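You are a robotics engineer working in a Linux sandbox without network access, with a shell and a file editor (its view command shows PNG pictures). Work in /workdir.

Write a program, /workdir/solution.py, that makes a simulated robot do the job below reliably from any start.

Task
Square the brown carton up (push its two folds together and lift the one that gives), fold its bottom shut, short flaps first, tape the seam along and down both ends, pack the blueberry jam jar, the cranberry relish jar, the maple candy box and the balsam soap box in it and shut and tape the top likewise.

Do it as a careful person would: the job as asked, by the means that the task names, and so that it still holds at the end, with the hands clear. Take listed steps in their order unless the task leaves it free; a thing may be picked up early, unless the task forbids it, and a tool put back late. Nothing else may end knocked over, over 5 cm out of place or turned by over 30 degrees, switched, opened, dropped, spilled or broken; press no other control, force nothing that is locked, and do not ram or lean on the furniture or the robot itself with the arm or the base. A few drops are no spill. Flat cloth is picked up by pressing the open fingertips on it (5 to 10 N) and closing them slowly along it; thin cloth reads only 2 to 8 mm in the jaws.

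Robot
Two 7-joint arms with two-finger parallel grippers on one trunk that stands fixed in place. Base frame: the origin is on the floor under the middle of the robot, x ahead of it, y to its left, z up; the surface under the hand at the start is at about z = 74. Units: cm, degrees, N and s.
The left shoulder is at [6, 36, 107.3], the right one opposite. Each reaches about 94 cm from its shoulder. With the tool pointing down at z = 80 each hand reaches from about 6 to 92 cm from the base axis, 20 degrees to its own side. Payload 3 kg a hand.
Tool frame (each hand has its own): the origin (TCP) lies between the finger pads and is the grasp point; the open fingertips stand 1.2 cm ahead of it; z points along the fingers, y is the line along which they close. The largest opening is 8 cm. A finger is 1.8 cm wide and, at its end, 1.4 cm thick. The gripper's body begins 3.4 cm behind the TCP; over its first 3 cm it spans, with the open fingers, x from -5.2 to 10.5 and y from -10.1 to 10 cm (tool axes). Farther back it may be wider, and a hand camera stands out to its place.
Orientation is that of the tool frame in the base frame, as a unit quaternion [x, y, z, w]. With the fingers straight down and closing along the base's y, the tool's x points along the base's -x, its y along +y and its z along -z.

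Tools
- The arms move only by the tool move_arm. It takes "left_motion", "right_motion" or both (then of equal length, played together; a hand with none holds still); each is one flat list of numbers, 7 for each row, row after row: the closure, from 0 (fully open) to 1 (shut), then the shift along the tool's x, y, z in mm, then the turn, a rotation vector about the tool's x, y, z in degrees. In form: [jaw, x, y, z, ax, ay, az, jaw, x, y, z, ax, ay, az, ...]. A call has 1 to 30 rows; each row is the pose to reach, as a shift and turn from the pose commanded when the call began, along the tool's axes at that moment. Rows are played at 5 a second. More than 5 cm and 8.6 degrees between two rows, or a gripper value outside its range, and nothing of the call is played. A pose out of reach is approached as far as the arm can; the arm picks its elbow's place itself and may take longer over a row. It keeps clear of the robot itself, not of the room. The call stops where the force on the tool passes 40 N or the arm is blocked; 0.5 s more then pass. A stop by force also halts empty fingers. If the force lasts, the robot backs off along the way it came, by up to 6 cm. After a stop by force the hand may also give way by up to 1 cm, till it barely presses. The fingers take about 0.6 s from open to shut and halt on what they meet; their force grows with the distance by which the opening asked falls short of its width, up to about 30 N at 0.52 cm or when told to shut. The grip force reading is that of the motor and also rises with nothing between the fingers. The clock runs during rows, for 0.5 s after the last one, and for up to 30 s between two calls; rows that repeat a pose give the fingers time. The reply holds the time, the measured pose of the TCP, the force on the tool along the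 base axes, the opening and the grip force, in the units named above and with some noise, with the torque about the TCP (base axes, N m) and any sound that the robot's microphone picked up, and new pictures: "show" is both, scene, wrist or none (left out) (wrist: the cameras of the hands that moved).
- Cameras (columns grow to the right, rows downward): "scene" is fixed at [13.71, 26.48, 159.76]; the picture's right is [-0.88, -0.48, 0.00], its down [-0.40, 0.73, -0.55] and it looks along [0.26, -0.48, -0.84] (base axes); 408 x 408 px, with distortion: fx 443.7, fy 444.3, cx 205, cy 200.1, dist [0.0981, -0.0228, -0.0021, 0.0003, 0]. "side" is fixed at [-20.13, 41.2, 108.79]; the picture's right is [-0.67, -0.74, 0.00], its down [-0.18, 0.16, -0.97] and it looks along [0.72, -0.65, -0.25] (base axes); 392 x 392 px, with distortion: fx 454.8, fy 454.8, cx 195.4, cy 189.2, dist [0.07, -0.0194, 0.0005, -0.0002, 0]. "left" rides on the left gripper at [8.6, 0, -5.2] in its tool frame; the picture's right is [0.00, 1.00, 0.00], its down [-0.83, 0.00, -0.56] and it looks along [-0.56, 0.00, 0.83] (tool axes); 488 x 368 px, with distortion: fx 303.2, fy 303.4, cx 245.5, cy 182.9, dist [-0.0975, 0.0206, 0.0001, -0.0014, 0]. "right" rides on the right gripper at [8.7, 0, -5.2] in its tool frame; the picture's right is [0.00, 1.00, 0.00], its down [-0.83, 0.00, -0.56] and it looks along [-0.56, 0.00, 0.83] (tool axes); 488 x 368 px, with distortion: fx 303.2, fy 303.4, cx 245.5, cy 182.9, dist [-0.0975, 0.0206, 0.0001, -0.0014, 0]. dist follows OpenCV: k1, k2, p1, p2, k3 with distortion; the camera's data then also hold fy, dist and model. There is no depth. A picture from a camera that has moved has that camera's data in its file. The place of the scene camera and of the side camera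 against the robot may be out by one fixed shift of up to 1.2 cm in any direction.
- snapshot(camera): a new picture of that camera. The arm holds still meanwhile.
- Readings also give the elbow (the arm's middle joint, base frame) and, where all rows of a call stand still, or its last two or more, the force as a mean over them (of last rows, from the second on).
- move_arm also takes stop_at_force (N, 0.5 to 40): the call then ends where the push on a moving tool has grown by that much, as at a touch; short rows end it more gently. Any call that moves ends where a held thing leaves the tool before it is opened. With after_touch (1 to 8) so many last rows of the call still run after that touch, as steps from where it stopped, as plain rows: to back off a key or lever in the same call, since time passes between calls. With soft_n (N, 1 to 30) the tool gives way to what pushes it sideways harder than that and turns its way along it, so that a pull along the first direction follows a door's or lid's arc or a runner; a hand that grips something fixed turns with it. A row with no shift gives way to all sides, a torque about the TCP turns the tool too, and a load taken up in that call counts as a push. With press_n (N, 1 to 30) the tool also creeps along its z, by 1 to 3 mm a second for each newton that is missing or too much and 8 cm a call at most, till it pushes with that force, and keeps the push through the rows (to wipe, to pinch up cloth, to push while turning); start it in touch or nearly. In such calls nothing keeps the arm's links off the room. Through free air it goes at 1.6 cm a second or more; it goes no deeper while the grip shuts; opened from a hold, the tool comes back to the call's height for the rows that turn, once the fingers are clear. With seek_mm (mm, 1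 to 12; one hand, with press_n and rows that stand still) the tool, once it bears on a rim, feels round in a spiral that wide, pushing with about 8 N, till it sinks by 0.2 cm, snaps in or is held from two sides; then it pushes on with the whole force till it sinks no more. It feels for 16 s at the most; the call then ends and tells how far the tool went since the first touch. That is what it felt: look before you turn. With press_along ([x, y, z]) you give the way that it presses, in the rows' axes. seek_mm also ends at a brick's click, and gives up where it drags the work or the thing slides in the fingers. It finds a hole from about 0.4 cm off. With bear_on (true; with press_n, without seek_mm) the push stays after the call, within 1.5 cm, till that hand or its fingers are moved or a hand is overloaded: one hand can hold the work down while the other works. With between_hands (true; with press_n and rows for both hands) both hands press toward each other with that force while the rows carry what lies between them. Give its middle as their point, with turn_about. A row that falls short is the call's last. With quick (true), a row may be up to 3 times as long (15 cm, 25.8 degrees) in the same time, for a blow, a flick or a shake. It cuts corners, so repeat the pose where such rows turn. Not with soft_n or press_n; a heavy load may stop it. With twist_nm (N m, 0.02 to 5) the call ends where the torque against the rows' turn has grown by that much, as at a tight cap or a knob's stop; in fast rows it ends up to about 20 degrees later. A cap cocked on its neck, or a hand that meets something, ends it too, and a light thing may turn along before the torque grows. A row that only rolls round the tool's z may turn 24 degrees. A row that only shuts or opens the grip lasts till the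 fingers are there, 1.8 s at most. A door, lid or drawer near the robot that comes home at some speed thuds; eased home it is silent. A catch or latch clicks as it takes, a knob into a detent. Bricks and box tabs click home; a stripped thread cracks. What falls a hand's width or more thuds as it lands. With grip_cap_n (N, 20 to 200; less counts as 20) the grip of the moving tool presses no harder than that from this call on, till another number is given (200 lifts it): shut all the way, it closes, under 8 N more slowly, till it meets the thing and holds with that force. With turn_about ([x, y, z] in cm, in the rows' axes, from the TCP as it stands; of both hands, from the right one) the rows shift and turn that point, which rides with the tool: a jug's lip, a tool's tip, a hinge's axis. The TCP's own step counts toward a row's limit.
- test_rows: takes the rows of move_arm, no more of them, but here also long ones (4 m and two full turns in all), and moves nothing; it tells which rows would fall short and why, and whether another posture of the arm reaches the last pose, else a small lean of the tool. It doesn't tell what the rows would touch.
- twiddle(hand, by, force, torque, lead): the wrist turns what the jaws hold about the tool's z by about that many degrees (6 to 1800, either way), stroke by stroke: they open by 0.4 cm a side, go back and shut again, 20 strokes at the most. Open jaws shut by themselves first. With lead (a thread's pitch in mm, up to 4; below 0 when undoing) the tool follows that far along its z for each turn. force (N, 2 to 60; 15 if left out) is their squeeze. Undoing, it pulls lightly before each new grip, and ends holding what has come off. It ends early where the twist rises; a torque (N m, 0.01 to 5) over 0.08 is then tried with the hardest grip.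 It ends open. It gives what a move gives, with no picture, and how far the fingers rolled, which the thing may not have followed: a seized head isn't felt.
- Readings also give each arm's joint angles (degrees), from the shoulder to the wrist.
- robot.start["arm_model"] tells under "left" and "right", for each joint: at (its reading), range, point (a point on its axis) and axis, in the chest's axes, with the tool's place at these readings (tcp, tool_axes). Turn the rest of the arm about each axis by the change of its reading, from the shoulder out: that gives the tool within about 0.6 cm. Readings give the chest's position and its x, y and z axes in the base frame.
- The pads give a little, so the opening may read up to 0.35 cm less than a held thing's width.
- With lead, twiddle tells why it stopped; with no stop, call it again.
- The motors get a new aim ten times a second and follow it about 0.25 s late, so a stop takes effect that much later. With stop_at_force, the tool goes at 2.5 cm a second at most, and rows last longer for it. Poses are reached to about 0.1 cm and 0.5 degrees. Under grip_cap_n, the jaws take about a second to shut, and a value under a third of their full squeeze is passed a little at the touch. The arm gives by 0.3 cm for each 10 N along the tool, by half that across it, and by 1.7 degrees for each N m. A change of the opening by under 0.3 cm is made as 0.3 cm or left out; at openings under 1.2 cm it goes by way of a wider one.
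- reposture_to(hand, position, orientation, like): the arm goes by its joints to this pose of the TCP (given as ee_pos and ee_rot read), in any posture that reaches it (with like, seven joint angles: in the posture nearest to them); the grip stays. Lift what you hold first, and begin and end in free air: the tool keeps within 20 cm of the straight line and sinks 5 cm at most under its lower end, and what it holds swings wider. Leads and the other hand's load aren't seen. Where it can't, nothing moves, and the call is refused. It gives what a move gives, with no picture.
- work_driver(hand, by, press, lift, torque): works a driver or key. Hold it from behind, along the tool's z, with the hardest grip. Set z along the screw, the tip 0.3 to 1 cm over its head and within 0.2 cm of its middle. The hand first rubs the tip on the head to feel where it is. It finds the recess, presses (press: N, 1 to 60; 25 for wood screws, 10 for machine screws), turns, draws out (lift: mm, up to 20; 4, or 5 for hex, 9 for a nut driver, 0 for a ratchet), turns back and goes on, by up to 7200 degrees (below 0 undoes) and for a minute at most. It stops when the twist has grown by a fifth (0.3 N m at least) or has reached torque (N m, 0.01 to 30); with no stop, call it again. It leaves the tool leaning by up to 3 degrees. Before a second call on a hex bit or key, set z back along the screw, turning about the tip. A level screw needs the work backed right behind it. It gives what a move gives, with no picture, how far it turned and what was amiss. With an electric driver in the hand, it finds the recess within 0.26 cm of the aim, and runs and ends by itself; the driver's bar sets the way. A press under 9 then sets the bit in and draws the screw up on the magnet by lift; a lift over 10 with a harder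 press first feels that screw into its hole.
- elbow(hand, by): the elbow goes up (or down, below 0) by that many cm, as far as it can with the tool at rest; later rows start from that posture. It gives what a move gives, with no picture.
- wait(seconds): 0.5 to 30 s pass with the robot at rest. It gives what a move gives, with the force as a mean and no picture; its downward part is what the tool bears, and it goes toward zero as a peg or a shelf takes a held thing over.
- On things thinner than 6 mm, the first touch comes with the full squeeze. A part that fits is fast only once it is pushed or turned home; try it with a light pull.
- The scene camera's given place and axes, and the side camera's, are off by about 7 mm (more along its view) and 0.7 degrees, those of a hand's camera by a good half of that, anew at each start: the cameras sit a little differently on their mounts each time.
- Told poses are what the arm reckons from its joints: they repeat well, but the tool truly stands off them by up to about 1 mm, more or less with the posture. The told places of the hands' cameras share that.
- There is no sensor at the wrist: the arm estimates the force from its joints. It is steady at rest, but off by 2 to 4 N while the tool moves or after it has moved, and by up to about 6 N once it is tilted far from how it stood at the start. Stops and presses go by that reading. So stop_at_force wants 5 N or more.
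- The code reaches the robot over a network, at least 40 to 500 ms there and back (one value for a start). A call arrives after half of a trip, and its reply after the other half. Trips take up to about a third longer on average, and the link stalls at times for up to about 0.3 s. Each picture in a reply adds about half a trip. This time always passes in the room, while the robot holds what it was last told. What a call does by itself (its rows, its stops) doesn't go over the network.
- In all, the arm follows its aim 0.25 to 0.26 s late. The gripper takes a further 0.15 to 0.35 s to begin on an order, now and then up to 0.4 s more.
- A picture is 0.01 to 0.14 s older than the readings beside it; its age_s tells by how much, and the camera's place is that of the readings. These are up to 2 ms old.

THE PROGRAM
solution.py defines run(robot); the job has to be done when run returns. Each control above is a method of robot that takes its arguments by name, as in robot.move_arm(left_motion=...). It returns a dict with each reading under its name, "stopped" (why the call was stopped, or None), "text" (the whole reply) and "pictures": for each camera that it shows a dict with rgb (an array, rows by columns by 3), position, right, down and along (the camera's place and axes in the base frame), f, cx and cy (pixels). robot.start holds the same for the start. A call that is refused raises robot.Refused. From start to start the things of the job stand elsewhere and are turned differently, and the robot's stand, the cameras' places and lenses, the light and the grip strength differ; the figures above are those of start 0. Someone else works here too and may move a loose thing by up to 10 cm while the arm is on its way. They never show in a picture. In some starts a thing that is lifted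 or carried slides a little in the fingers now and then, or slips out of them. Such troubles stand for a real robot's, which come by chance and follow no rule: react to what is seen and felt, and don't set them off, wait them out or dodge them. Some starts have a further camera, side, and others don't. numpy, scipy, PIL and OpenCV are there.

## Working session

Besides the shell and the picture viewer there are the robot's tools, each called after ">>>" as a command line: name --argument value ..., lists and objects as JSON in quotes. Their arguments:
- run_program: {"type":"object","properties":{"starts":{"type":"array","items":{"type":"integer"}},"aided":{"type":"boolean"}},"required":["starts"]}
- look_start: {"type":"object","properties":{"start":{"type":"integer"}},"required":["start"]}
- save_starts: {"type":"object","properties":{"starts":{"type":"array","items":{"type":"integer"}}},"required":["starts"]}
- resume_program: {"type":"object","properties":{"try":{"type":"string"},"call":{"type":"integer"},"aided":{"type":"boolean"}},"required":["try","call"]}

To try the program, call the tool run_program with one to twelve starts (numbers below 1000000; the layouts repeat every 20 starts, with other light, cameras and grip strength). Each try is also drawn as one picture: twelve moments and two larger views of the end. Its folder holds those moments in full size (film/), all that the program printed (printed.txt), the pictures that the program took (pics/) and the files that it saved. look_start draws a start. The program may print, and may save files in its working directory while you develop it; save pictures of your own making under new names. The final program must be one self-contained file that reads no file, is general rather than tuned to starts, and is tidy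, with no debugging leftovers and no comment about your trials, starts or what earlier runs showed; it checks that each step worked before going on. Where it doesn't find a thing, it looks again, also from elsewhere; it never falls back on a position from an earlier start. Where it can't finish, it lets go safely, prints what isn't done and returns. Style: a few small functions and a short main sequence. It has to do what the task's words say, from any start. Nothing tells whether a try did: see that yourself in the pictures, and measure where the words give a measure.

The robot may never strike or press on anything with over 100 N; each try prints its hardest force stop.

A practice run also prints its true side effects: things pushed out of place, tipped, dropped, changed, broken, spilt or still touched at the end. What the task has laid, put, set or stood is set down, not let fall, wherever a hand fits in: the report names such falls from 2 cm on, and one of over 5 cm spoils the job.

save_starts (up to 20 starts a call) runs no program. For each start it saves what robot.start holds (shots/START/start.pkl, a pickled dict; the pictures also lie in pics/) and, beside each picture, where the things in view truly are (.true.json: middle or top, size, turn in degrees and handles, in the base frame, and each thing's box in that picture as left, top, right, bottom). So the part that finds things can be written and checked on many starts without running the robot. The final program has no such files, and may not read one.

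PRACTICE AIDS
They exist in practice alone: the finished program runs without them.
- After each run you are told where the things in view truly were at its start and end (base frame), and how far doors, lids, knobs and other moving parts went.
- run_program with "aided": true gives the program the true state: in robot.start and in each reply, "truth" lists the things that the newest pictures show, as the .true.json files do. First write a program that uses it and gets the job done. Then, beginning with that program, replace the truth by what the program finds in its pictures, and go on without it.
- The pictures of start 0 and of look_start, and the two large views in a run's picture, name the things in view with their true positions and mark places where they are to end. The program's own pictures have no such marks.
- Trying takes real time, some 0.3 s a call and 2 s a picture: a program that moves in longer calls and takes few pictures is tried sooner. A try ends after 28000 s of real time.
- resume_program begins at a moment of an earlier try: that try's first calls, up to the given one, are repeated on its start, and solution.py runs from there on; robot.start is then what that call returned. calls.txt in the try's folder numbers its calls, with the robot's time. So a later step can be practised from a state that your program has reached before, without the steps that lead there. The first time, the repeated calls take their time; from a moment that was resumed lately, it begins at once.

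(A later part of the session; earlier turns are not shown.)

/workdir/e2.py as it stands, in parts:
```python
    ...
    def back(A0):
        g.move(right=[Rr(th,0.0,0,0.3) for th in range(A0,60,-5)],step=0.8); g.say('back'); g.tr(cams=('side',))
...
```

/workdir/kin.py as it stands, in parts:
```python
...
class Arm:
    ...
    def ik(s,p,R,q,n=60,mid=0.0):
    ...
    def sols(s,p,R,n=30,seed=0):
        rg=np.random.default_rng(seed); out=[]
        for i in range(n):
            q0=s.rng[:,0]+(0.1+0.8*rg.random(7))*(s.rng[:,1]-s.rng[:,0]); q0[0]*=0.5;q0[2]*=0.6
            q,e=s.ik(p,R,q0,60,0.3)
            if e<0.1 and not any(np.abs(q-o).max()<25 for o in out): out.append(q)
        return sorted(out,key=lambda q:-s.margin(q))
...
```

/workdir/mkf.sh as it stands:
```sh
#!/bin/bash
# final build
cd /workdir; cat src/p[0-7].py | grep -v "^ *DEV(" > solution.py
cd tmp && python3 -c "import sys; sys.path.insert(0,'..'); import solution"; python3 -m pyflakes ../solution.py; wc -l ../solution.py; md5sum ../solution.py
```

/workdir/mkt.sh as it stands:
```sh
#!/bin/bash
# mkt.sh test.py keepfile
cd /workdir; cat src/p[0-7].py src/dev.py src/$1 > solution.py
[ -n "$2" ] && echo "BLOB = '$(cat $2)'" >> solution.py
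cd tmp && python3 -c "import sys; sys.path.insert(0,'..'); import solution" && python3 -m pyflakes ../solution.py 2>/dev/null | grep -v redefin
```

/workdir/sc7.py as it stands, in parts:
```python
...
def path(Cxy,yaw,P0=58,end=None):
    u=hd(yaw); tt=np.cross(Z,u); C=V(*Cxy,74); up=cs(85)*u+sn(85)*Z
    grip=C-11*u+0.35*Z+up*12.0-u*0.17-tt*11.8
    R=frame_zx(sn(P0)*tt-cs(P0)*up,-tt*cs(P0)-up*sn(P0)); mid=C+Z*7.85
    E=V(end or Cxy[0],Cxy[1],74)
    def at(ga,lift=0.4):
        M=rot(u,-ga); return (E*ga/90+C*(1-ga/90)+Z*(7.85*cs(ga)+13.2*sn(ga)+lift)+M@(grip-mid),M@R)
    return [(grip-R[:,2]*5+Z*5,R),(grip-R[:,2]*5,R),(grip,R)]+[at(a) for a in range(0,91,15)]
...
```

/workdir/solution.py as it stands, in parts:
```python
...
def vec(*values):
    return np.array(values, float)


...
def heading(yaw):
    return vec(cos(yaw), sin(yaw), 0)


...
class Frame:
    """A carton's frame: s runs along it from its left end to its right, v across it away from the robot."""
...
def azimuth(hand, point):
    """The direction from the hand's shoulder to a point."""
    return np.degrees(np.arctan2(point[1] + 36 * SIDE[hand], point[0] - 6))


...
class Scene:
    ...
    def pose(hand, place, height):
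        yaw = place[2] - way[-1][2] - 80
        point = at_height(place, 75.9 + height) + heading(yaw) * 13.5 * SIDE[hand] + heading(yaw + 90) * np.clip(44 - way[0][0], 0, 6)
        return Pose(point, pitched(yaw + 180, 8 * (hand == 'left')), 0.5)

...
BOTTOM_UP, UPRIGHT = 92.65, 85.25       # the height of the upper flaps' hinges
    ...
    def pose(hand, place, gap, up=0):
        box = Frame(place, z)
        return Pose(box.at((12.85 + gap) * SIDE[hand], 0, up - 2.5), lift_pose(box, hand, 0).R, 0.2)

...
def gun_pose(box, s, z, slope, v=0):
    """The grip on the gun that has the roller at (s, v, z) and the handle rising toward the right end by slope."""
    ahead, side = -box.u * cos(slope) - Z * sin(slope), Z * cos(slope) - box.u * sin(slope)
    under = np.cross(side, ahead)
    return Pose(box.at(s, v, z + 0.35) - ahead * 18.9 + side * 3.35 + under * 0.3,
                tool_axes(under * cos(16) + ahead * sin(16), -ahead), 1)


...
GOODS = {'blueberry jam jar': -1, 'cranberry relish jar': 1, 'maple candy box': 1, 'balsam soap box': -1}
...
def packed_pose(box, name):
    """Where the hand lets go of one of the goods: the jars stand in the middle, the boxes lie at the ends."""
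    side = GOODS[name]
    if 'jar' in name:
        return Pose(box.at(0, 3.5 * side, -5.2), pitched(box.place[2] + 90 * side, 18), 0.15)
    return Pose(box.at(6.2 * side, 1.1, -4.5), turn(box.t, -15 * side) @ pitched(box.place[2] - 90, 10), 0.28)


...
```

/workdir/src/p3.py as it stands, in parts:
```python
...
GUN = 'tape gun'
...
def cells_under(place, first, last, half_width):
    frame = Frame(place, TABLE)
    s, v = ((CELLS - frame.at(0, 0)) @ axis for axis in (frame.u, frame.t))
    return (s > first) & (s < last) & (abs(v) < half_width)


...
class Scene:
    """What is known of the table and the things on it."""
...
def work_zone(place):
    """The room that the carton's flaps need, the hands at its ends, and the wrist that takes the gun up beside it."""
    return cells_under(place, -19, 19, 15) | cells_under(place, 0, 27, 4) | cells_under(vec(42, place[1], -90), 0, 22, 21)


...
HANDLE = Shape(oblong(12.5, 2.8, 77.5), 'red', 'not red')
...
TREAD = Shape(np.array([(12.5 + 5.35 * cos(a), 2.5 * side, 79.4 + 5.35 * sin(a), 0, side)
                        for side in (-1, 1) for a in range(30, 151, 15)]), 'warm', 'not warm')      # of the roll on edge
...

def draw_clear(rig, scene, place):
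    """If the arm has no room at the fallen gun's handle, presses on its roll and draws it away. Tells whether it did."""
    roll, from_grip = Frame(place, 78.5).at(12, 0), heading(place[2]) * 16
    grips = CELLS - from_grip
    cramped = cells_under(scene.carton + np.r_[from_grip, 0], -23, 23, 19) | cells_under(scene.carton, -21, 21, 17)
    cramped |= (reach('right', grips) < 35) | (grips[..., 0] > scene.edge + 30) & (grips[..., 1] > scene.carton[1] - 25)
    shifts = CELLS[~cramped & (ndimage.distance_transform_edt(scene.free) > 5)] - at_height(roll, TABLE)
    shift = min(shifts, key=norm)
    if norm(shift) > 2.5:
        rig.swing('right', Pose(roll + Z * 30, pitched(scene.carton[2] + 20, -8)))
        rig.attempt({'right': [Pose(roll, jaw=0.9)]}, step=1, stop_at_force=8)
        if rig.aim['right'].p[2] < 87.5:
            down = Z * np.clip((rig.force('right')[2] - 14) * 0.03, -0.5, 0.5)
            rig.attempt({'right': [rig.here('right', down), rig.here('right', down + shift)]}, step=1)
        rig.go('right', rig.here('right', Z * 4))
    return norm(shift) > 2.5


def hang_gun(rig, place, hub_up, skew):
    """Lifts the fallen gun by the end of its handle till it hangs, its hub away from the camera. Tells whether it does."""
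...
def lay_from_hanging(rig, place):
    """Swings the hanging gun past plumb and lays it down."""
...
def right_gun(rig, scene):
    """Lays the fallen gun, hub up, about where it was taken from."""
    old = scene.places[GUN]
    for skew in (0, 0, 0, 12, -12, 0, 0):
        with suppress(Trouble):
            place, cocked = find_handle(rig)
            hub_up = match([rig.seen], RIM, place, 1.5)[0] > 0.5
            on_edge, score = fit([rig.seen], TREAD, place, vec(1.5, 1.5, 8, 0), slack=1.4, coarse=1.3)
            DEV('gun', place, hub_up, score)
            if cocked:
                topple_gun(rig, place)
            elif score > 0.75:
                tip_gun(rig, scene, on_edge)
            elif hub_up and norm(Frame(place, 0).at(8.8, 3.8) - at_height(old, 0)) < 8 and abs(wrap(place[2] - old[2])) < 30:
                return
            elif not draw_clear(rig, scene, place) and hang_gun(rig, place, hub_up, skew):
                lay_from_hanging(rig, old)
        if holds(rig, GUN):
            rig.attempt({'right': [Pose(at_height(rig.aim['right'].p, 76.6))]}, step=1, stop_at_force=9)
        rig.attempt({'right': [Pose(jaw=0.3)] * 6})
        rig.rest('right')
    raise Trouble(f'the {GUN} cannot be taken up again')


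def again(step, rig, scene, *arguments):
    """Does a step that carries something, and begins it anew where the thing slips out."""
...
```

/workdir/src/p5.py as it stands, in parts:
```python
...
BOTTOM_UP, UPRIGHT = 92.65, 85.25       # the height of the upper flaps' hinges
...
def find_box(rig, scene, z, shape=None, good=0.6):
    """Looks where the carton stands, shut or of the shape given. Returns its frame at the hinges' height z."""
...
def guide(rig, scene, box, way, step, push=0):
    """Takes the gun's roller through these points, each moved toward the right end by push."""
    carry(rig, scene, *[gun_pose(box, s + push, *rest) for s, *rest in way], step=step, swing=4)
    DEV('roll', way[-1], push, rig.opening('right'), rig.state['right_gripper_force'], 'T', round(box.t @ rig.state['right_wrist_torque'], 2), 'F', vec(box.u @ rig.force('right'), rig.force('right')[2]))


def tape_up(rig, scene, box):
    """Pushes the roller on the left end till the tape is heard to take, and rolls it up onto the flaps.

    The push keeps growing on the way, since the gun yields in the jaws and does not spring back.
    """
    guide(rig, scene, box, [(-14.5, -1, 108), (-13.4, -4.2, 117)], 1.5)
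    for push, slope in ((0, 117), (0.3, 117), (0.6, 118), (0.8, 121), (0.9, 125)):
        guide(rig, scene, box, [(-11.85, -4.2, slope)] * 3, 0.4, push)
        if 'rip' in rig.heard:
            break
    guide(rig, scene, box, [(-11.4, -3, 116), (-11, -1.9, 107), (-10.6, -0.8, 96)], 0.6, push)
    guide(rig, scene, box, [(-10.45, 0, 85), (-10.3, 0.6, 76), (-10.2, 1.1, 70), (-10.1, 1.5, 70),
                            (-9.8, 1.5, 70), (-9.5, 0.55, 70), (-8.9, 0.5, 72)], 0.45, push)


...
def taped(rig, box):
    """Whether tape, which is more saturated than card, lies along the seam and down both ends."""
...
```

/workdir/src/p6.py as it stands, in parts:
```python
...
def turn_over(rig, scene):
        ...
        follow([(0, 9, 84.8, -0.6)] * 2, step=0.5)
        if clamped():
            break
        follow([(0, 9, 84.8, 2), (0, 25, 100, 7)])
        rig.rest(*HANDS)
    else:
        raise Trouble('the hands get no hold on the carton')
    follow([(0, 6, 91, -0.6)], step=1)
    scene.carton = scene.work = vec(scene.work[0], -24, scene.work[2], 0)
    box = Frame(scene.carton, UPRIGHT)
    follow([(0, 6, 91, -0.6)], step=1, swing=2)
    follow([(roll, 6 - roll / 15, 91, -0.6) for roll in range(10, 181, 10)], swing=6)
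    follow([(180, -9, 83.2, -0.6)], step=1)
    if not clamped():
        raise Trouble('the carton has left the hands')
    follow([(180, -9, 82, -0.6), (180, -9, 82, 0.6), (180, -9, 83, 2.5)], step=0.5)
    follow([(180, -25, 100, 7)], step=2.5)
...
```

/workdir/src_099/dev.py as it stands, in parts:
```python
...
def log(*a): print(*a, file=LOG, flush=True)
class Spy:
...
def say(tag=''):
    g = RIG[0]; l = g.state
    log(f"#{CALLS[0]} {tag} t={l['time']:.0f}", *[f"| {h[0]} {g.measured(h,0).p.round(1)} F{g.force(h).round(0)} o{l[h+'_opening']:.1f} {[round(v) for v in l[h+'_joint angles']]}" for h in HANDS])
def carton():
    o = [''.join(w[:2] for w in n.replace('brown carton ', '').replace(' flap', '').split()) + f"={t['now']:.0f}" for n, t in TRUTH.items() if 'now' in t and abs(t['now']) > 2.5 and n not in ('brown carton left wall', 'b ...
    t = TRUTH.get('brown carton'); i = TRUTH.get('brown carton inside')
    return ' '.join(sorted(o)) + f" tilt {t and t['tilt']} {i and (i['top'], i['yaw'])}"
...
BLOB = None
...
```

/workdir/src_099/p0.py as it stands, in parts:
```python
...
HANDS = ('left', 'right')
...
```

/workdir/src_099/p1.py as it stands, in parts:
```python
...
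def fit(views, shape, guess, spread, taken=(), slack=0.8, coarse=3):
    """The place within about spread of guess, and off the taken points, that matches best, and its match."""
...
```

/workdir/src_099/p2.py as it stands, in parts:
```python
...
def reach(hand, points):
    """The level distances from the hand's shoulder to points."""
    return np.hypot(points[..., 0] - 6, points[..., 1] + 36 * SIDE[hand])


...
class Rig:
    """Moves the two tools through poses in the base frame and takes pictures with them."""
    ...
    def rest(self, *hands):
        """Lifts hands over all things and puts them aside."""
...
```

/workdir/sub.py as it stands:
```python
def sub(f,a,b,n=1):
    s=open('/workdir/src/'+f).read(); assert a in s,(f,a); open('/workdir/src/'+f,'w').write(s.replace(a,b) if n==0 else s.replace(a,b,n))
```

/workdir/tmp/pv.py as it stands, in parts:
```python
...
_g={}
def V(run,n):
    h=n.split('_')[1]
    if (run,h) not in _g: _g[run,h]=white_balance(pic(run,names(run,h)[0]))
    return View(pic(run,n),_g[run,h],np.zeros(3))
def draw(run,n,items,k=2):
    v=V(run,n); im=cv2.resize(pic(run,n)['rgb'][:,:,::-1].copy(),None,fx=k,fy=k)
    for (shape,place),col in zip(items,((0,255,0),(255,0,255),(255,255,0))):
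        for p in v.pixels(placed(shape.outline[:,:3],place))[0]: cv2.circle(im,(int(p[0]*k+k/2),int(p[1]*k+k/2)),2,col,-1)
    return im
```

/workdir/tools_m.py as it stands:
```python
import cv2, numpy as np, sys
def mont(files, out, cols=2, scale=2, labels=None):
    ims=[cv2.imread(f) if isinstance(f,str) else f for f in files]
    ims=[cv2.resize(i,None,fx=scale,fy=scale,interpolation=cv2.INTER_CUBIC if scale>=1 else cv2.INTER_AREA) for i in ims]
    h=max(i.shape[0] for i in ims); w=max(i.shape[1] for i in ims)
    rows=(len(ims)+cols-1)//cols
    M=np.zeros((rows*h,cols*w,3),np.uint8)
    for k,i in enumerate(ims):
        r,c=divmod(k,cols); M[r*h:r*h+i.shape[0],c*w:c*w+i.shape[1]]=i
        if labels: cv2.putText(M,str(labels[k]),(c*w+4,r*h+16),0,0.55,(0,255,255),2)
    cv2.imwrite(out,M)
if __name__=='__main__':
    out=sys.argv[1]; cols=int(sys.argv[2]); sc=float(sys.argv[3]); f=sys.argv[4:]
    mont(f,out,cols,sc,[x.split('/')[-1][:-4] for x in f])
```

```bash
cd /workdir/tmp; cat g4.py; python3 g4.py ../runs/100_start409 ../runs/100_start415 ../runs/100_start422 ../runs/100_start423 ../runs/100_start426; for s in 409 415 422 423; do echo == $s; grep -B1 "roll (-11.85\|roll (-10.6" ../runs/100_start$s/log.txt | grep -v "^--" | cut -c1-90; done
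```

```text
from g1 import *
import sys
out=[]
for r in sys.argv[1:]:
    R=names(r,'right'); P=[json.load(open(f'/workdir/runs/{r}/pics/{n}.json')) for n in R]; row=[]
    for i in range(2,len(R)-2):
        zs=[P[j]['position'][2] for j in (i,i+1,i+2)]
        for z in (BOTTOM_UP,UPRIGHT):
            if max(abs(np.array(zs)-z-26))<0.6 and P[i+1]['along'][2]>-0.97:
                a,b=vec(*P[i+1]['position']),vec(*P[i+2]['position']); d=b-a
                box=Frame(vec(*(a+b)[:2]/2,np.degrees(np.arctan2(d[1],d[0])),0),z)
                for end,k in ((-1,i+1),(1,i+2)):
                    v=V(r,R[k]); pts=np.array([[box.at(11.35*end,w,q) for w in np.arange(-9,9,.1)] for q in np.arange(4,-14,-.1)])
                    im=v.sample(pic(r,R[k])['rgb'],pts); im=np.ascontiguousarray(np.clip(im*(170/np.median(im[70:130,...,0])),0,255).astype(np.uint8))
                    for q in range(0,180,10): cv2.line(im,(0,q),(5,q),(0,0,255))
                    cv2.putText(im,f"{r[9:]} {'B' if z>90 else 'T'} {'L' if end<0 else 'R'}",(10,175),0,.45,(0,0,0)); row.append(im)
    out+=row
out+=[out[0]*0]*(-len(out)%8)
Image.fromarray(np.vstack([np.hstack(out[i:i+8]) for i in range(0,len(out),8)])).save('/workdir/tmp/a.png')
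== 409
    ~179 t=376.9 tape gun rel [-4.4   1.83  0.94] z 104 tilt 90 o 2.2 g 27.6 F [ 0.8  7.1 
    roll (-11.85, -4.2, 117) 0 2.2 27.6 T 0.65 F [-6.99 -4.1 ]
  !180 move_arm in ['guide', 'carry'] heard: rip, rip
    roll (-10.6, -0.8, 96) 0 2.32 28.1 T 0.78 F [-7.66 -4.6 ]
  !377 move_arm in ['guide', 'carry'] heard: rip
    roll (-11.85, -4.2, 117) 0 2.2 28.1 T 0.78 F [-6.83 -3.7 ]
    ~378 t=860.5 tape gun rel [-4.23  2.11  0.95] z 103 tilt 89 o 2.34 g 27.9 F [ 1.9  6.9
    roll (-10.6, -0.8, 96) 0 2.34 27.9 T 0.76 F [-7.07 -2.8 ]
== 415
  !155 move_arm in ['guide', 'carry'] heard: rip
    roll (-11.85, -4.2, 117) 0 2.2 32.3 T 0.79 F [-6.29 -3.2 ]
  !156 move_arm in ['guide', 'carry'] heard: rip, rip
    roll (-10.6, -0.8, 96) 0 2.26 31.8 T 0.94 F [-7.48 -6.2 ]
  !361 move_arm in ['guide', 'carry'] heard: rip
    roll (-11.85, -4.2, 117) 0 2.22 31.7 T 0.73 F [-7.63 -4.  ]
    ~362 t=808.7 tape gun rel [-4.42  2.12  0.9 ] z 103 tilt 89 o 2.34 g 32.3 F [ 3.1  5.3
    roll (-10.6, -0.8, 96) 0 2.34 32.3 T 0.67 F [-6.08 -5.7 ]
== 422
  !196 move_arm in ['guide', 'carry'] heard: rip
    roll (-11.85, -4.2, 117) 0 2.2 41.9 T 0.79 F [-10.25  -4.4 ]
  !197 move_arm in ['guide', 'carry'] heard: rip, rip
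    roll (-10.6, -0.8, 96) 0 2.26 41.7 T 0.95 F [-12.56  -4.7 ]
  !383 move_arm in ['guide', 'carry'] heard: rip
    roll (-11.85, -4.2, 117) 0 2.21 42.5 T 1.0 F [-11.11  -6.5 ]
  !384 move_arm in ['guide', 'carry'] heard: rip, rip
    roll (-10.6, -0.8, 96) 0 2.29 42.3 T 1.2 F [-10.61  -6.9 ]
== 423
  !151 move_arm in ['guide', 'carry'] heard: rip
    roll (-11.85, -4.2, 117) 0 2.2 45.3 T 0.76 F [-3.34 -5.  ]
  !152 move_arm in ['guide', 'carry'] heard: rip, rip
    roll (-10.6, -0.8, 96) 0 2.24 44.7 T 1.25 F [-7.35 -6.  ]
  !338 move_arm in ['guide', 'carry'] heard: rip
    roll (-11.85, -4.2, 117) 0 2.2 44.8 T 0.84 F [-4.42 -3.5 ]
  !339 move_arm in ['guide', 'carry'] heard: rip
    roll (-10.6, -0.8, 96) 0 2.26 44.6 T 1.27 F [-7.35 -6.2 ]
```

View /workdir/tmp/a.png

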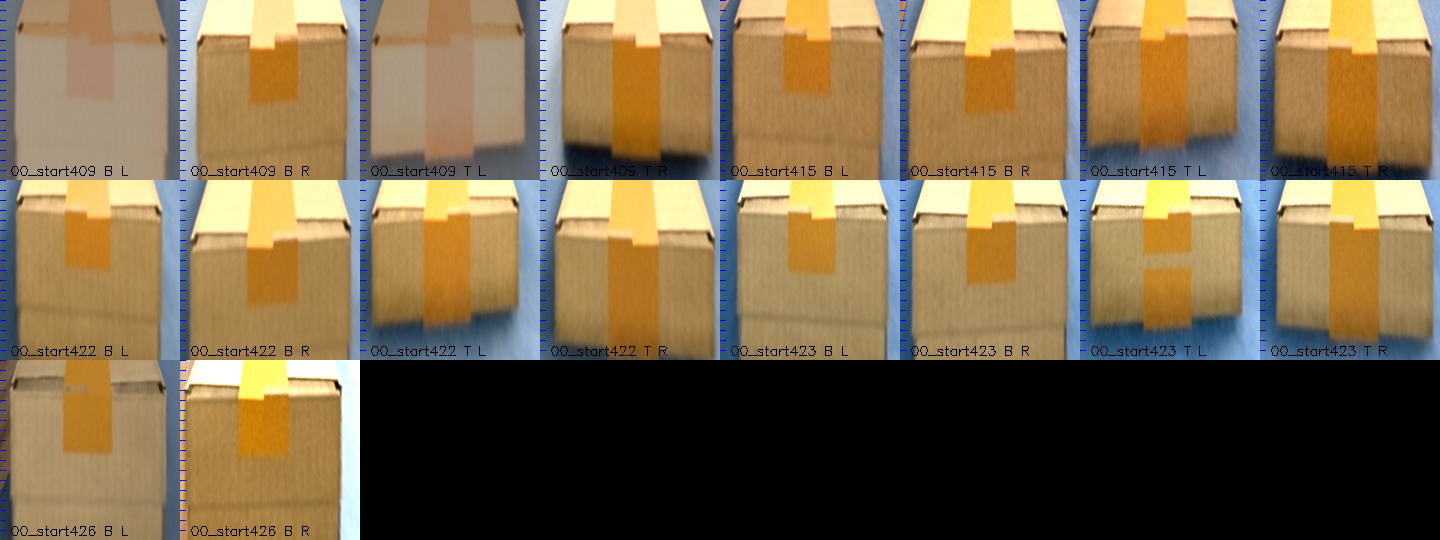

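```bash
cd /workdir; ./mkf.sh >/dev/null 2>&1; cat > tmp/r6.py <<'E'
import sys; sys.path.insert(0,'..')
from kin import AR
from solution import *
def slack(h,pose,q0):
    # how far outward (level, from shoulder) the pose can be moved
    d=heading(azimuth(h,pose.p)); last=-9
    q=np.array(q0,float)
    for k in np.arange(-8,8,0.5):
        q,e=AR[h].ik(pose.p+d*k,pose.R,q,80)
        if e>0.15: break
        last=k
    return last
qr=[7,79,40,40,22,130,90]; ql=[10,50,10,70,0,60,0]
for pl in [(49,-24,-117.5),(49,-26,-117.5),(48,-26,-117.5),(48,-26,-113),(48,-26,-120),(48,-27,-117.5),(43.5,-24,-111)]:
    b=Frame(vec(*pl,0),UPRIGHT)
    r=[slack('right',gun_pose(b,*a),qr) for a in [(-13.4,-4.2,117),(-13.4,-5.6,112),(-11.85,-4.05,117),(-11,-3.4,125)]]
    b=Frame(vec(pl[0]-.4,pl[1]+.5,pl[2],0),UPRIGHT)
    l=[]
    for n in GOODS:
        g=packed_pose(b,n); q=AR['left'].sols(g.p+vec(-3,6,0),g.R,12)
        q=[x for x in q if x[1]>0 and abs(x[2])<70] or q
        l.append(slack('left',g,q[0]))
    print(pl,r,l)
E
cd tmp; python3 r6.py
```

```text
(49, -24, -117.5) [np.float64(-0.5), np.float64(1.0), np.float64(0.5), np.float64(-1.0)] [np.float64(4.5), np.float64(7.5), np.float64(2.5), np.float64(3.0)]
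(49, -26, -117.5) [np.float64(0.0), np.float64(1.5), np.float64(1.0), np.float64(-0.5)] [np.float64(3.0), np.float64(7.5), np.float64(1.0), np.float64(1.5)]
(48, -26, -117.5) [np.float64(1.0), np.float64(2.5), np.float64(2.0), np.float64(0.5)] [np.float64(3.5), np.float64(7.5), np.float64(1.5), np.float64(2.0)]
(48, -26, -113) [np.float64(1.0), np.float64(2.5), np.float64(2.0), np.float64(0.5)] [np.float64(3.5), np.float64(7.5), np.float64(1.5), np.float64(2.5)]
(48, -26, -120) [np.float64(1.0), np.float64(2.5), np.float64(2.0), np.float64(0.5)] [np.float64(3.5), np.float64(7.5), np.float64(1.5), np.float64(2.0)]
(48, -27, -117.5) [np.float64(1.5), np.float64(2.5), np.float64(2.5), np.float64(0.5)] [np.float64(2.5), np.float64(7.0), np.float64(0.5), np.float64(1.5)]
(43.5, -24, -111) [np.float64(5.0), np.float64(6.5), np.float64(6.0), np.float64(4.5)] [np.float64(7.5), np.float64(7.5), np.float64(6.0), np.float64(7.0)]
```

```bash
cd /workdir; python3 - <<'E'
from sub import sub
sub('p5.py','''    The push keeps growing on the way, since the gun yields in the jaws and does not spring back.
    """
    guide(rig, scene, box, [(-14.5, -1, 108), (-13.4, -4.2, 117)], 1.5)
    for push, slope in ((0, 117), (0.3, 117), (0.6, 118), (0.8, 121), (0.9, 125)):
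        guide(rig, scene, box, [(-11.85, -4.2, slope)] * 3, 0.4, push)
        if 'rip' in rig.heard:
            break
    guide(rig, scene, box, [(-11.4, -3, 116), (-11, -1.9, 107), (-10.6, -0.8, 96)], 0.6, push)''','''    The push keeps growing and rising on the way, since the gun yields in the jaws and does not spring back.
    """
    guide(rig, scene, box, [(-14.5, -1, 106), (-13.4, -5.7, 113)], 1.5)
    for push, slope in ((0, 117), (0.3, 117), (0.6, 118), (0.8, 121), (0.9, 125)):
        guide(rig, scene, box, [(-11.85, push - 4.1, slope)] * 3, 0.4, push)
        if 'rip' in rig.heard:
            break
    guide(rig, scene, box, [(-11.4, -2.8, 116), (-11, -1.8, 107), (-10.6, -0.8, 96)], 0.6, push)''')
sub('p6.py','''vec(scene.work[0], -24, scene.work[2], 0)''','''vec(scene.work[0], max(scene.work[1] + 1, -25), scene.work[2], 0)''')
sub('p3.py','''def draw_clear(rig, scene, place):''','''def draw_clear(rig, scene, place, margin):''')
sub('p3.py','''    cramped = cells_under(scene.carton + np.r_[from_grip, 0], -23, 23, 19) | cells_under(scene.carton, -21, 21, 17)
    cramped |= (reach('right', grips) < 35) | (grips[..., 0] > scene.edge + 30) & (grips[..., 1] > scene.carton[1] - 25)
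''','''    cramped = cells_under(scene.carton + np.r_[from_grip, 0], -23, 23 + margin, 19 + margin)
    cramped |= cells_under(scene.carton, -21, 21, 17) | (reach('right', grips) < 35 + margin)
    cramped |= (grips[..., 0] > scene.carton[0] + 10) & (grips[..., 1] > scene.carton[1] - 25 - margin)
''')
sub('p3.py','''    old = scene.places[GUN]
    for skew in (0, 0, 0, 12, -12, 0, 0):
        with suppress(Trouble):
''','''    old, margin = scene.places[GUN], 0
    for skew in (0, 0, 0, 12, -12, 0, 0):
        try:
''')
sub('p3.py','''            elif not draw_clear(rig, scene, place) and hang_gun(rig, place, hub_up, skew):
                lay_from_hanging(rig, old)
''','''            elif not draw_clear(rig, scene, place, margin) and hang_gun(rig, place, hub_up, skew):
                lay_from_hanging(rig, old)
        except Trouble:
            margin = min(margin + 4, 8)
''')
E
./mkd.sh runs/100_start414/keep_3.txt; sed -n 120,135p runs/100_start414/calls.txt | cut -c1-120; cat src/t20.py | head -50
```

```text
120 279.4 s snapshot
121 283.1 s move_arm
122 285.4 s move_arm
123 286.9 s move_arm
124 287.9 s move_arm
125 288.1 s snapshot
126 294.9 s move_arm
127 296.6 s wait
128 299.1 s move_arm
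129 300.1 s move_arm
130 302.9 s reposture_to
131 304.2 s move_arm
132 307.0 s reposture_to
133 309.8 s move_arm
134 310.0 s snapshot
135 313.5 s move_arm

def run(robot):
    rig, scene = Rig(Spy(robot)), Scene(); RIG.append(rig); SC.append(scene)
    rnd = np.random.default_rng(int(abs(sum(robot.start['left_ee_pos']) * 100)))
    try:
        for step in list(STEPS.values())[:4]: step(rig, scene)
        box = Frame(scene.carton, BOTTOM_UP); rig.rest(*HANDS); fold_short(rig, box, 0); fold_long(rig, box, 0)
        for i, k in enumerate([rnd.uniform(0.42, 0.65), rnd.uniform(0.65, 1), rnd.uniform(0.3, 0.6), rnd.uniform(1, 1.45), rnd.uniform(1.45, 2.4)]):
            box = hold_shut(rig, scene, BOTTOM_UP)
            rig.swing('right', camera_at(at_height(scene.places[GUN], 112), 90), ELBOW_OUT)
            try:
                take(rig, scene, GUN); up, over = gun_ways(scene.grasp._replace(jaw=1), box); carry(rig, scene, up[0])
                n = len(rig.rows({'right': up[1:-1]}, 2.5, 6)['right'])
                rows = rig.rows({'right': up[1:] + over}, 2.5, 6)['right'][:int(k * n) + 1]
                rig.attempt({'right': rows + [Pose(jaw=0.64)] * 7}, step=4, swing=8); rig.aim['right'] = rig.aim['right']._replace(jaw=0.64)
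                scene.held = None; rig.wait(1); rig.jaws(['right'], 0.4); rig.rest('right')
            except Slip: k = -1
            rig.rest(*HANDS); peek(rig); keep(10 + i, scene)
            print(f'drop {k:.2f} #{CALLS[0]}', truth_of(GUN), end=' -> '); log('DROP', k)
            right_gun(rig, scene); scene.inspect(rig, GUN); print('ok', CALLS[0]); rig.rest('right')
    except Trouble as why:
        print('STOP', str(why)[:100]); log(traceback.format_exc()[-300:]); say('END')
```

```bash
cd /workdir; cat > src/t22.py <<'E'

def run(robot):
    rig, scene = Rig(Spy(robot)), Scene(); RIG.append(rig); SC.append(scene)
    d = pickle.loads(zlib.decompress(base64.b64decode(BLOB))); CALLS[0] = 132
    rig.gains = d['gains']; rig.offset = d['offset']; scene.__dict__.update(d['scene'])
    rig.aim['right'] = rig.aim['right']._replace(jaw=0.4)
    scene.carton = vec(43.02, -24.87, -104.05, 0); scene.gun_home = scene.places[GUN]
    try:
        right_gun(rig, scene); rig.rest('right'); print('righted', CALLS[0])
        print(again(lay_tape, rig, scene, BOTTOM_UP)); again(return_gun, rig, scene, work_zone(scene.carton)); rig.rest(*HANDS)
        print(taped(rig, find_box(rig, scene, BOTTOM_UP)))
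    except Trouble as why:
        print('STOP', str(why)[:100]); log(traceback.format_exc()[-300:]); say('END')
E
./mkt.sh t22.py runs/100_start414/keep_3.txt
```

```text
(no output)
```

>>> resume_program --try "100_start414" --call 132 --aided true

```text
start 414: the program ran to its end; ended at 560 s after 83 calls; force stops 0; side effects: none; picture: runs/101_start414/film.png
truly, at the start (base frame, cm): brown carton middle [47.6, -17.7, 74.2], turned -94.0 degrees; blueberry jam jar middle [63.4, 6.1, 76.8], turned 159.0 degrees; brown carton inside top [42.7, -17.3, 81.8], turned -94.0 degrees; cranberry relish jar middle [64.2, 14.7, 76.8], turned -90.0 degrees; maple candy box middle [42.0, 3.3, 75.5], turned -137.0 degrees; balsam soap box middle [45.0, 17.2, 75.5], turned -153.0 degrees; brown carton front top flap middle [57.0, -18.4, 74.2], turned to 0.0 degrees (shut 90.0, open 0.0); brown carton left top flap middle [56.8, -14.8, 74.8], turned to 0.0 degrees (shut 90.0, open 0.0); brown carton left wall middle [47.9, -14.2, 74.8], turned to 2.0 degrees (shut 90.0, open 0.0); brown carton back top flap middle [55.8, -33.3, 75.1], turned to 0.0 degrees (shut 90.0, open 0.0); brown carton back wall middle [46.5, -32.6, 75.1], turned to 178.0 degrees (shut 90.0, open 0.0); brown carton left bottom flap middle [38.9, -13.5, 74.8], turned to 0.0 degrees (shut 90.0, open 0.0); brown carton front bottom flap middle [38.2, -16.9, 74.2], turned to 0.0 degrees (shut 90.0, open 0.0); brown carton back bottom flap middle [37.1, -31.9, 75.1], turned to 0.0 degrees (shut 90.0, open 0.0); carton leaflet middle [85.3, -21.7, 87.3], turned -101.0 degrees; red tape gun middle [53.2, -55.3, 76.9], turned 25.0 degrees
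truly, at the end (base frame, cm): brown carton middle [35.2, -23.4, 87.1], turned -104.0 degrees; blueberry jam jar middle [63.4, 6.1, 76.8], turned 159.0 degrees; brown carton inside top [42.6, -25.3, 92.1], turned -104.0 degrees; cranberry relish jar middle [64.2, 14.7, 76.8], turned -90.0 degrees; maple candy box middle [58.0, 24.0, 75.5], turned -137.0 degrees; balsam soap box middle [45.0, 17.2, 75.5], turned -153.0 degrees; brown carton right bottom flap middle [40.7, -32.2, 92.1], turned to 92.8 degrees (shut 90.0, open 0.0); brown carton right wall middle [40.0, -35.9, 87.1], turned to 92.1 degrees (shut 90.0, open 0.0); brown carton back bottom flap middle [47.2, -25.9, 95.0], turned to 53.3 degrees (shut 90.0, open 0.0); red tape gun middle [54.4, -55.0, 76.9], turned 25.0 degrees; brown carton front bottom flap middle [38.2, -24.2, 95.0], turned to 53.3 degrees (shut 90.0, open 0.0); brown carton back wall middle [50.2, -26.7, 87.1], turned to 87.9 degrees (shut 90.0, open 0.0); brown carton right top flap middle [39.9, -35.9, 78.2], turned to 0.0 degrees (shut 90.0, open 0.0); brown carton left bottom flap middle [44.7, -17.9, 92.0], turned to 94.6 degrees (shut 90.0, open 0.0); brown carton left wall middle [45.5, -14.2, 87.1], turned to 92.1 degrees (shut 90.0, open 0.0); brown carton back top flap middle [50.2, -26.7, 77.8], turned to 0.3 degrees (shut 90.0, open 0.0)
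truly, parts that move: brown carton front top flap turns from 90 (shut) to 0 (open) degrees: 0 at the start, 0 to 1.2 on the way, 0.4 at the end; brown carton left top flap turns from 90 (shut) to 0 (open) degrees: 0 at the start, 0 to 0 on the way, -0 at the end; brown carton left wall turns from 90 (shut) to 0 (open) degrees: 2 at the start, 2 to 135 on the way, 92.1 at the end; brown carton back top flap turns from 90 (shut) to 0 (open) degrees: 0 at the start, -0.8 to 0.8 on the way, 0.3 at the end; brown carton back wall turns from 90 (shut) to 0 (open) degrees: 178 at the start, 45 to 178 on the way, 87.9 at the end; brown carton left bottom flap turns from 90 (shut) to 0 (open) degrees: 0 at the start, -1.1 to 155.5 on the way, 94.6 at the end; brown carton front bottom flap turns from 90 (shut) to 0 (open) degrees: 0 at the start, 0 to 90.4 on the way, 53.3 at the end; brown carton back bottom flap turns from 90 (shut) to 0 (open) degrees: 0 at the start, 0 to 90.4 on the way, 53.3 at the end
STOP the tape gun cannot be taken up again
```

```bash
cd /workdir; cut -c1-220 runs/101_start414/log.txt; ls runs/101_start414/pics | tail -30 | grep png
```

```text
#136 handle (array([ 65.98, -33.11, 252.53,   0.  ]), False) 0.98 ([61.2, -41.7, 76.7], -108.0, 176)
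    gun [ 65.98 -33.11 252.53   0.  ] False 0.4850051
  !138 move_arm in ['right_gun', 'draw_clear'] stopped in row 30 (right hand): the force on the tool changed by as much as was asked
#140 drawn True
  !146 move_arm in ['find_handle', 'look'] right hand out of reach, : row 7 (row 7: the arm is stretched; short by 3.9 cm and 6.0 degrees)
#147 handle (array([ 66.03, -53.83,  71.32,   0.  ]), False) 0.98 ([61.0, -62.4, 76.7], -109.0, 176)
    gun [ 66.03 -53.83  71.32   0.  ] False 0.9325417
  !149 move_arm in ['right_gun', 'tip_gun'] stopped in row 21 (right hand): the force on the tool changed by as much as was asked
  !155 move_arm in ['find_handle', 'look'] right hand out of reach, : row 7 (row 7: the arm is stretched; short by 1.5 cm and 2.0 degrees)
#156 handle (array([ 67.01, -53.84,  70.23,   0.  ]), False) 0.97 ([61.9, -62.4, 76.7], -110.0, 176)
    gun [ 67.01 -53.84  70.23   0.  ] False 0.960921
  !158 move_arm in ['right_gun', 'tip_gun'] stopped in row 22 (right hand): the force on the tool changed by as much as was asked
  !164 move_arm in ['find_handle', 'look'] right hand out of reach, : row 7 (row 7: the arm is stretched; short by 2.7 cm and 4.0 degrees)
#165 handle (array([ 68.27, -54.04,  68.83,   0.  ]), False) 0.98 ([63.0, -62.5, 76.7], -112.0, 175)
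    gun [ 68.27 -54.04  68.83   0.  ] False 0.89709324
  !167 move_arm in ['right_gun', 'tip_gun'] stopped in row 22 (right hand): the force on the tool changed by as much as was asked
  !173 move_arm in ['find_handle', 'look'] right hand out of reach, : row 7 (row 7: the arm is stretched; short by 3.9 cm and 5.0 degrees)
#174 handle (array([ 69.31, -54.09,  67.63,   0.  ]), False) 0.97 ([63.9, -62.5, 76.8], -113.0, 174)
    gun [ 69.31 -54.09  67.63   0.  ] False 0.8650149
  !176 move_arm in ['right_gun', 'tip_gun'] stopped in row 24 (right hand): the force on the tool changed by as much as was asked
  !182 move_arm in ['find_handle', 'look'] right hand out of reach, : row 6 (row 6: the arm is stretched; short by 0.6 cm and 1.0 degrees)
#183 handle (array([ 70.48, -54.26,  66.54,   0.  ]), False) 0.97 ([64.8, -62.6, 76.7], -114.0, 175)
    gun [ 70.48 -54.26  66.54   0.  ] False 0.496093
#183 drawn False
#193 laid 2.21 [-3.7  0.2  5.2]
#201 handle (array([ 39.82, -63.7 ,  25.38,   0.  ]), False) 0.97 ([49.0, -61.2, 76.7], 25.0, 176)
    gun [ 39.82 -63.7   25.38   0.  ] False 0.323336
#201 drawn False
      lim 206 right j7=116 hang_gun
#211 laid 2.21 [-3.  -0.2 -0.4]

  File "solution.py", line 1564, in run
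    right_gun(rig, scene); rig.rest('right'); print('righted', CALLS[0])
    ~~~~~~~~~^^^^^^^^^^^^
  File "solution.py", line 764, in right_gun
    raise Trouble(f'the {GUN} cannot be taken up again')
<run_path>.Trouble: the tape gun cannot be taken up again

#215 END t=560 | l [ 46.  22. 110.] F[ 1.  1. -2.] o8.0 [21, -23, -1, 138, 0, 65, 20] | r [ 46. -56. 110.] F[-1.  1. -0.] o5.6 [-1, -20, -24, 134, -9, 65, -19]
168_right.png
171_right.png
181_right.png
183_right.png
191_right.png
194_right.png
202_right.png
204_right.png
212_right.png
214_right.png
222_right.png
224_right.png
242_right.png
244_right.png
```

```bash
cd /workdir; ls runs/101_start414/pics | grep png | tr '\n' ' '; python3 tools_m.py tmp/a.png 3 1 $(ls runs/101_start414/pics/*_right.png | tail -15 | head -6)
```

```text
168_right.png 171_right.png 181_right.png 183_right.png 191_right.png 194_right.png 202_right.png 204_right.png 212_right.png 214_right.png 222_right.png 224_right.png 242_right.png 244_right.png 
```

View /workdir/tmp/a.png

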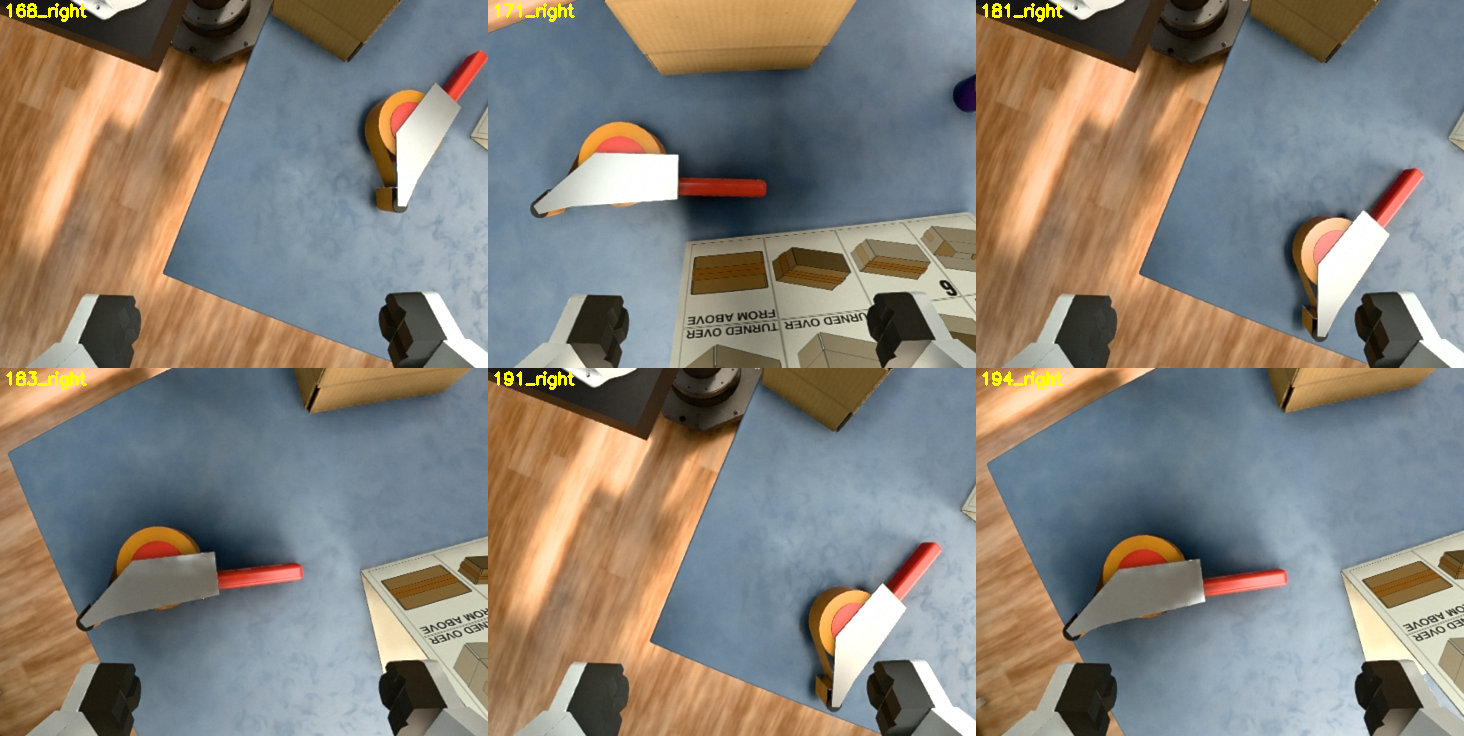

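```bash
cd /workdir; cat src/p1.py; cat tmp/pv.py
```

```text
# ---------------------------------------------------------------- vision

class View:
    """A picture with its camera and its colour masks."""

    def __init__(self, picture, gains, offset):
        self.axes = np.column_stack([picture[k] for k in ('right', 'down', 'along')])
        self.eye = vec(*picture['position']) + self.axes @ offset
        self.focal = vec(picture['f'], picture['fy'])
        self.middle = vec(picture['cx'], picture['cy'])
        self.dist = vec(*picture['dist'])
        rgb = cv2.GaussianBlur((picture['rgb'] * gains / 255).astype(np.float32), (0, 0), 0.8)
        hue, sat, light = cv2.split(cv2.cvtColor(rgb, cv2.COLOR_RGB2HSV))
        hue, self.sat, self.light = (hue + 60) % 360 - 60, sat, light
        self.tint = rgb / (rgb.sum(-1, keepdims=True) + 0.01)
        masks = {'warm': (hue > 11) & (hue < 80) & (sat > 0.05),
                 'red': (hue > -35) & (hue < 14) & (sat > np.where(light > 0.9, 0.13, 0.22)) & (sat * light > 0.04),
                 'green': (hue > 65) & (hue < 182) & (sat > 0.1)}
        masks['gold'] = masks['warm'] | (rgb[..., :2].min(-1) > 0.85)       # glare bleaches it
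        masks = {k: cv2.morphologyEx(m.astype(np.float32), cv2.MORPH_CLOSE, np.ones((5, 5)))
                 for k, m in masks.items()}
        masks['table'] = ((hue > 178) & (hue < 280) & (sat > 0.06) & (light > 0.12)).astype(np.float32)
        masks.update({'not ' + k: 1 - m for k, m in masks.items()})
        rows, columns = np.indices(hue.shape)
        fingers = (rows - self.middle[1] > 0.2 * self.focal[1]) & (abs(columns - self.middle[0]) > 0.3 * self.focal[0])
        masks['bare'] = masks['table'] * ~fingers
        self.masks = {k: cv2.GaussianBlur(m, (0, 0), 1.5) for k, m in masks.items()}

    def pixels(self, points):
        local = (points - self.eye) @ self.axes
        flat = np.clip(local[..., :2] / np.maximum(local[..., 2:], 1e-3), -1.5, 1.5)
        x, y = flat[..., 0], flat[..., 1]
        k1, k2, p1, p2, k3 = self.dist
        r = x * x + y * y
        gain = 1 + r * (k1 + r * (k2 + r * k3))
        bent = np.stack([x * gain + 2 * p1 * x * y + p2 * (r + 2 * x * x),
                         y * gain + 2 * p2 * x * y + p1 * (r + 2 * y * y)], -1)
        return (bent * self.focal + self.middle).astype(np.float32)

    def sample(self, image, points):
        """The image's values at a table of points in space; 0 outside the picture."""
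        return cv2.remap(image, self.pixels(points), None, cv2.INTER_LINEAR)


def white_balance(picture):
    """Colour gains that take most of a camera's cast out, judged by the blue table top."""
    rgb = cv2.blur(picture['rgb'], (5, 5)).reshape(-1, 3) + 1.0
    rgb = rgb[rgb.max(1) > 60]
    blue = rgb[:, 2] / rgb[:, 0]
    table = np.median(rgb[blue > np.quantile(blue, 0.7)], 0)
    return (vec(0.8, 1, 1.22) * table[1] / table) ** 0.6


# An outline has rows of x, y, z and the outward normal's x, y, in the thing's own frame.
Shape = namedtuple('Shape', 'outline colour around')


def disc(radius, z, x=0, y=0):
    return np.array([(x + radius * cos(a), y + radius * sin(a), z, cos(a), sin(a)) for a in range(0, 360, 15)])


def oblong(length, width, z, x=0, y=0):
    ends = [(x + s * length / 2, y + k * width, z, s, 0) for s in (-1, 1) for k in np.linspace(-0.4, 0.4, 7)]
    sides = [(x + k * length, y + s * width / 2, z, 0, s) for s in (-1, 1) for k in np.linspace(-0.44, 0.44, 9)]
    return np.array(ends + sides)


def placed(points, places):
    """Points of a thing in the base frame, for each place (x, y, yaw, shear)."""
    x, y, yaw, shear = np.atleast_2d(places).T[:, :, None]
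    u = np.stack([cos(yaw), sin(yaw), 0 * yaw], -1)
    v = np.stack([-sin(yaw + shear), cos(yaw + shear), 0 * yaw], -1)
    return np.stack([x, y, 0 * x], -1) + u * points[:, :1] + v * points[:, 1:2] + Z * points[:, 2:3]


def match(views, shape, places, margin=0.5):
    """For each place, the share of the outline that has the thing's colour inside and its surroundings' outside."""
    points, step = shape.outline[:, :3], np.c_[shape.outline[:, 3:], np.zeros(len(shape.outline))] * margin
    inside, outside = placed(points - step, places), placed(points + step, places)
    seen = [v.sample(v.masks[shape.colour], inside) * v.sample(v.masks[shape.around], outside) for v in views]
    return np.max(seen, 0).mean(1)


def fit(views, shape, guess, spread, taken=(), slack=0.8, coarse=3):
    """The place within about spread of guess, and off the taken points, that matches best, and its match."""
    random = np.random.default_rng(0)
    size = np.abs(shape.outline[:, :2]).max()
    places = guess + random.uniform(-1, 1, (12000, 4)) * spread
    for margin in np.geomspace(min(size / 2, coarse), slack / 2, 10):
        score = match(views, shape, places, margin)
        for point in taken:
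            score[np.hypot(*(places[:, :2] - point[:2]).T) < 4.5] = 0
        best = places[np.argsort(-score)[:40]]
        scatter = np.minimum(spread, vec(1, 1, 60 / size, 60 / size) * margin)
        places = best.repeat(25, 0) + random.normal(size=(1000, 4)) * scatter * random.random((1000, 1)) ** 2
    return best[0], match(views, shape, best[0], slack)[0]

import sys, json, glob; sys.path.insert(0,'/workdir')
from solution import *
from PIL import Image
def pic(run,n):
    d=f'/workdir/runs/{run}/pics/'
    p=json.load(open(d+n+'.json')); p['rgb']=np.array(Image.open(d+n+'.png').convert('RGB')); return p
def names(run,hand): return [f.split('/')[-1][:-4] for f in sorted(glob.glob(f'/workdir/runs/{run}/pics/*_{hand}.png')) if '000_' not in f]
_g={}
def V(run,n):
    h=n.split('_')[1]
    if (run,h) not in _g: _g[run,h]=white_balance(pic(run,names(run,h)[0]))
    return View(pic(run,n),_g[run,h],np.zeros(3))
def draw(run,n,items,k=2):
    v=V(run,n); im=cv2.resize(pic(run,n)['rgb'][:,:,::-1].copy(),None,fx=k,fy=k)
    for (shape,place),col in zip(items,((0,255,0),(255,0,255),(255,255,0))):
        for p in v.pixels(placed(shape.outline[:,:3],place))[0]: cv2.circle(im,(int(p[0]*k+k/2),int(p[1]*k+k/2)),2,col,-1)
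    return im
```

```bash
cd /workdir; ./mkf.sh >/dev/null 2>&1; cd tmp; cat > h1.py <<'E'
from pv import *
import pv, pickle, zlib, base64
d = pickle.loads(zlib.decompress(base64.b64decode(open('../runs/100_start414/keep_3.txt').read())))
r='101_start414'; pv._g[r,'right']=d['gains']['right']; print(d['gains'])
v=V(r,'183_right'); place=vec(66.03,-53.83,71.32,0)
out=[]
for pl in (place, place+vec(0,0,180,0)):
    on,sc=fit([v], TREAD, pl, vec(1.5, 1.5, 8, 0), slack=1.4, coarse=1.3); print(on,sc)
    out.append(draw(r,'183_right',[(HANDLE,pl),(TREAD,on)],1))
out.append(np.dstack([v.masks['table'],v.masks['warm'],v.masks['red']])*255)
cv2.imwrite('a.png',np.hstack(out))
E
python3 h1.py
```

```text
{'left': array([0.93485058, 1.        , 1.07205559]), 'right': array([0.9767423 , 1.        , 1.04373176])}
[ 72.31072127 -47.66987827  77.38194524   0.        ] 0.9332726
[ 67.87567679 -52.31588465 248.29015232   0.        ] 0.67145604[ WARN:0@0.497] global loadsave.cpp:1063 imwrite_ Unsupported depth image for selected encoder is fallbacked to CV_8U.
```

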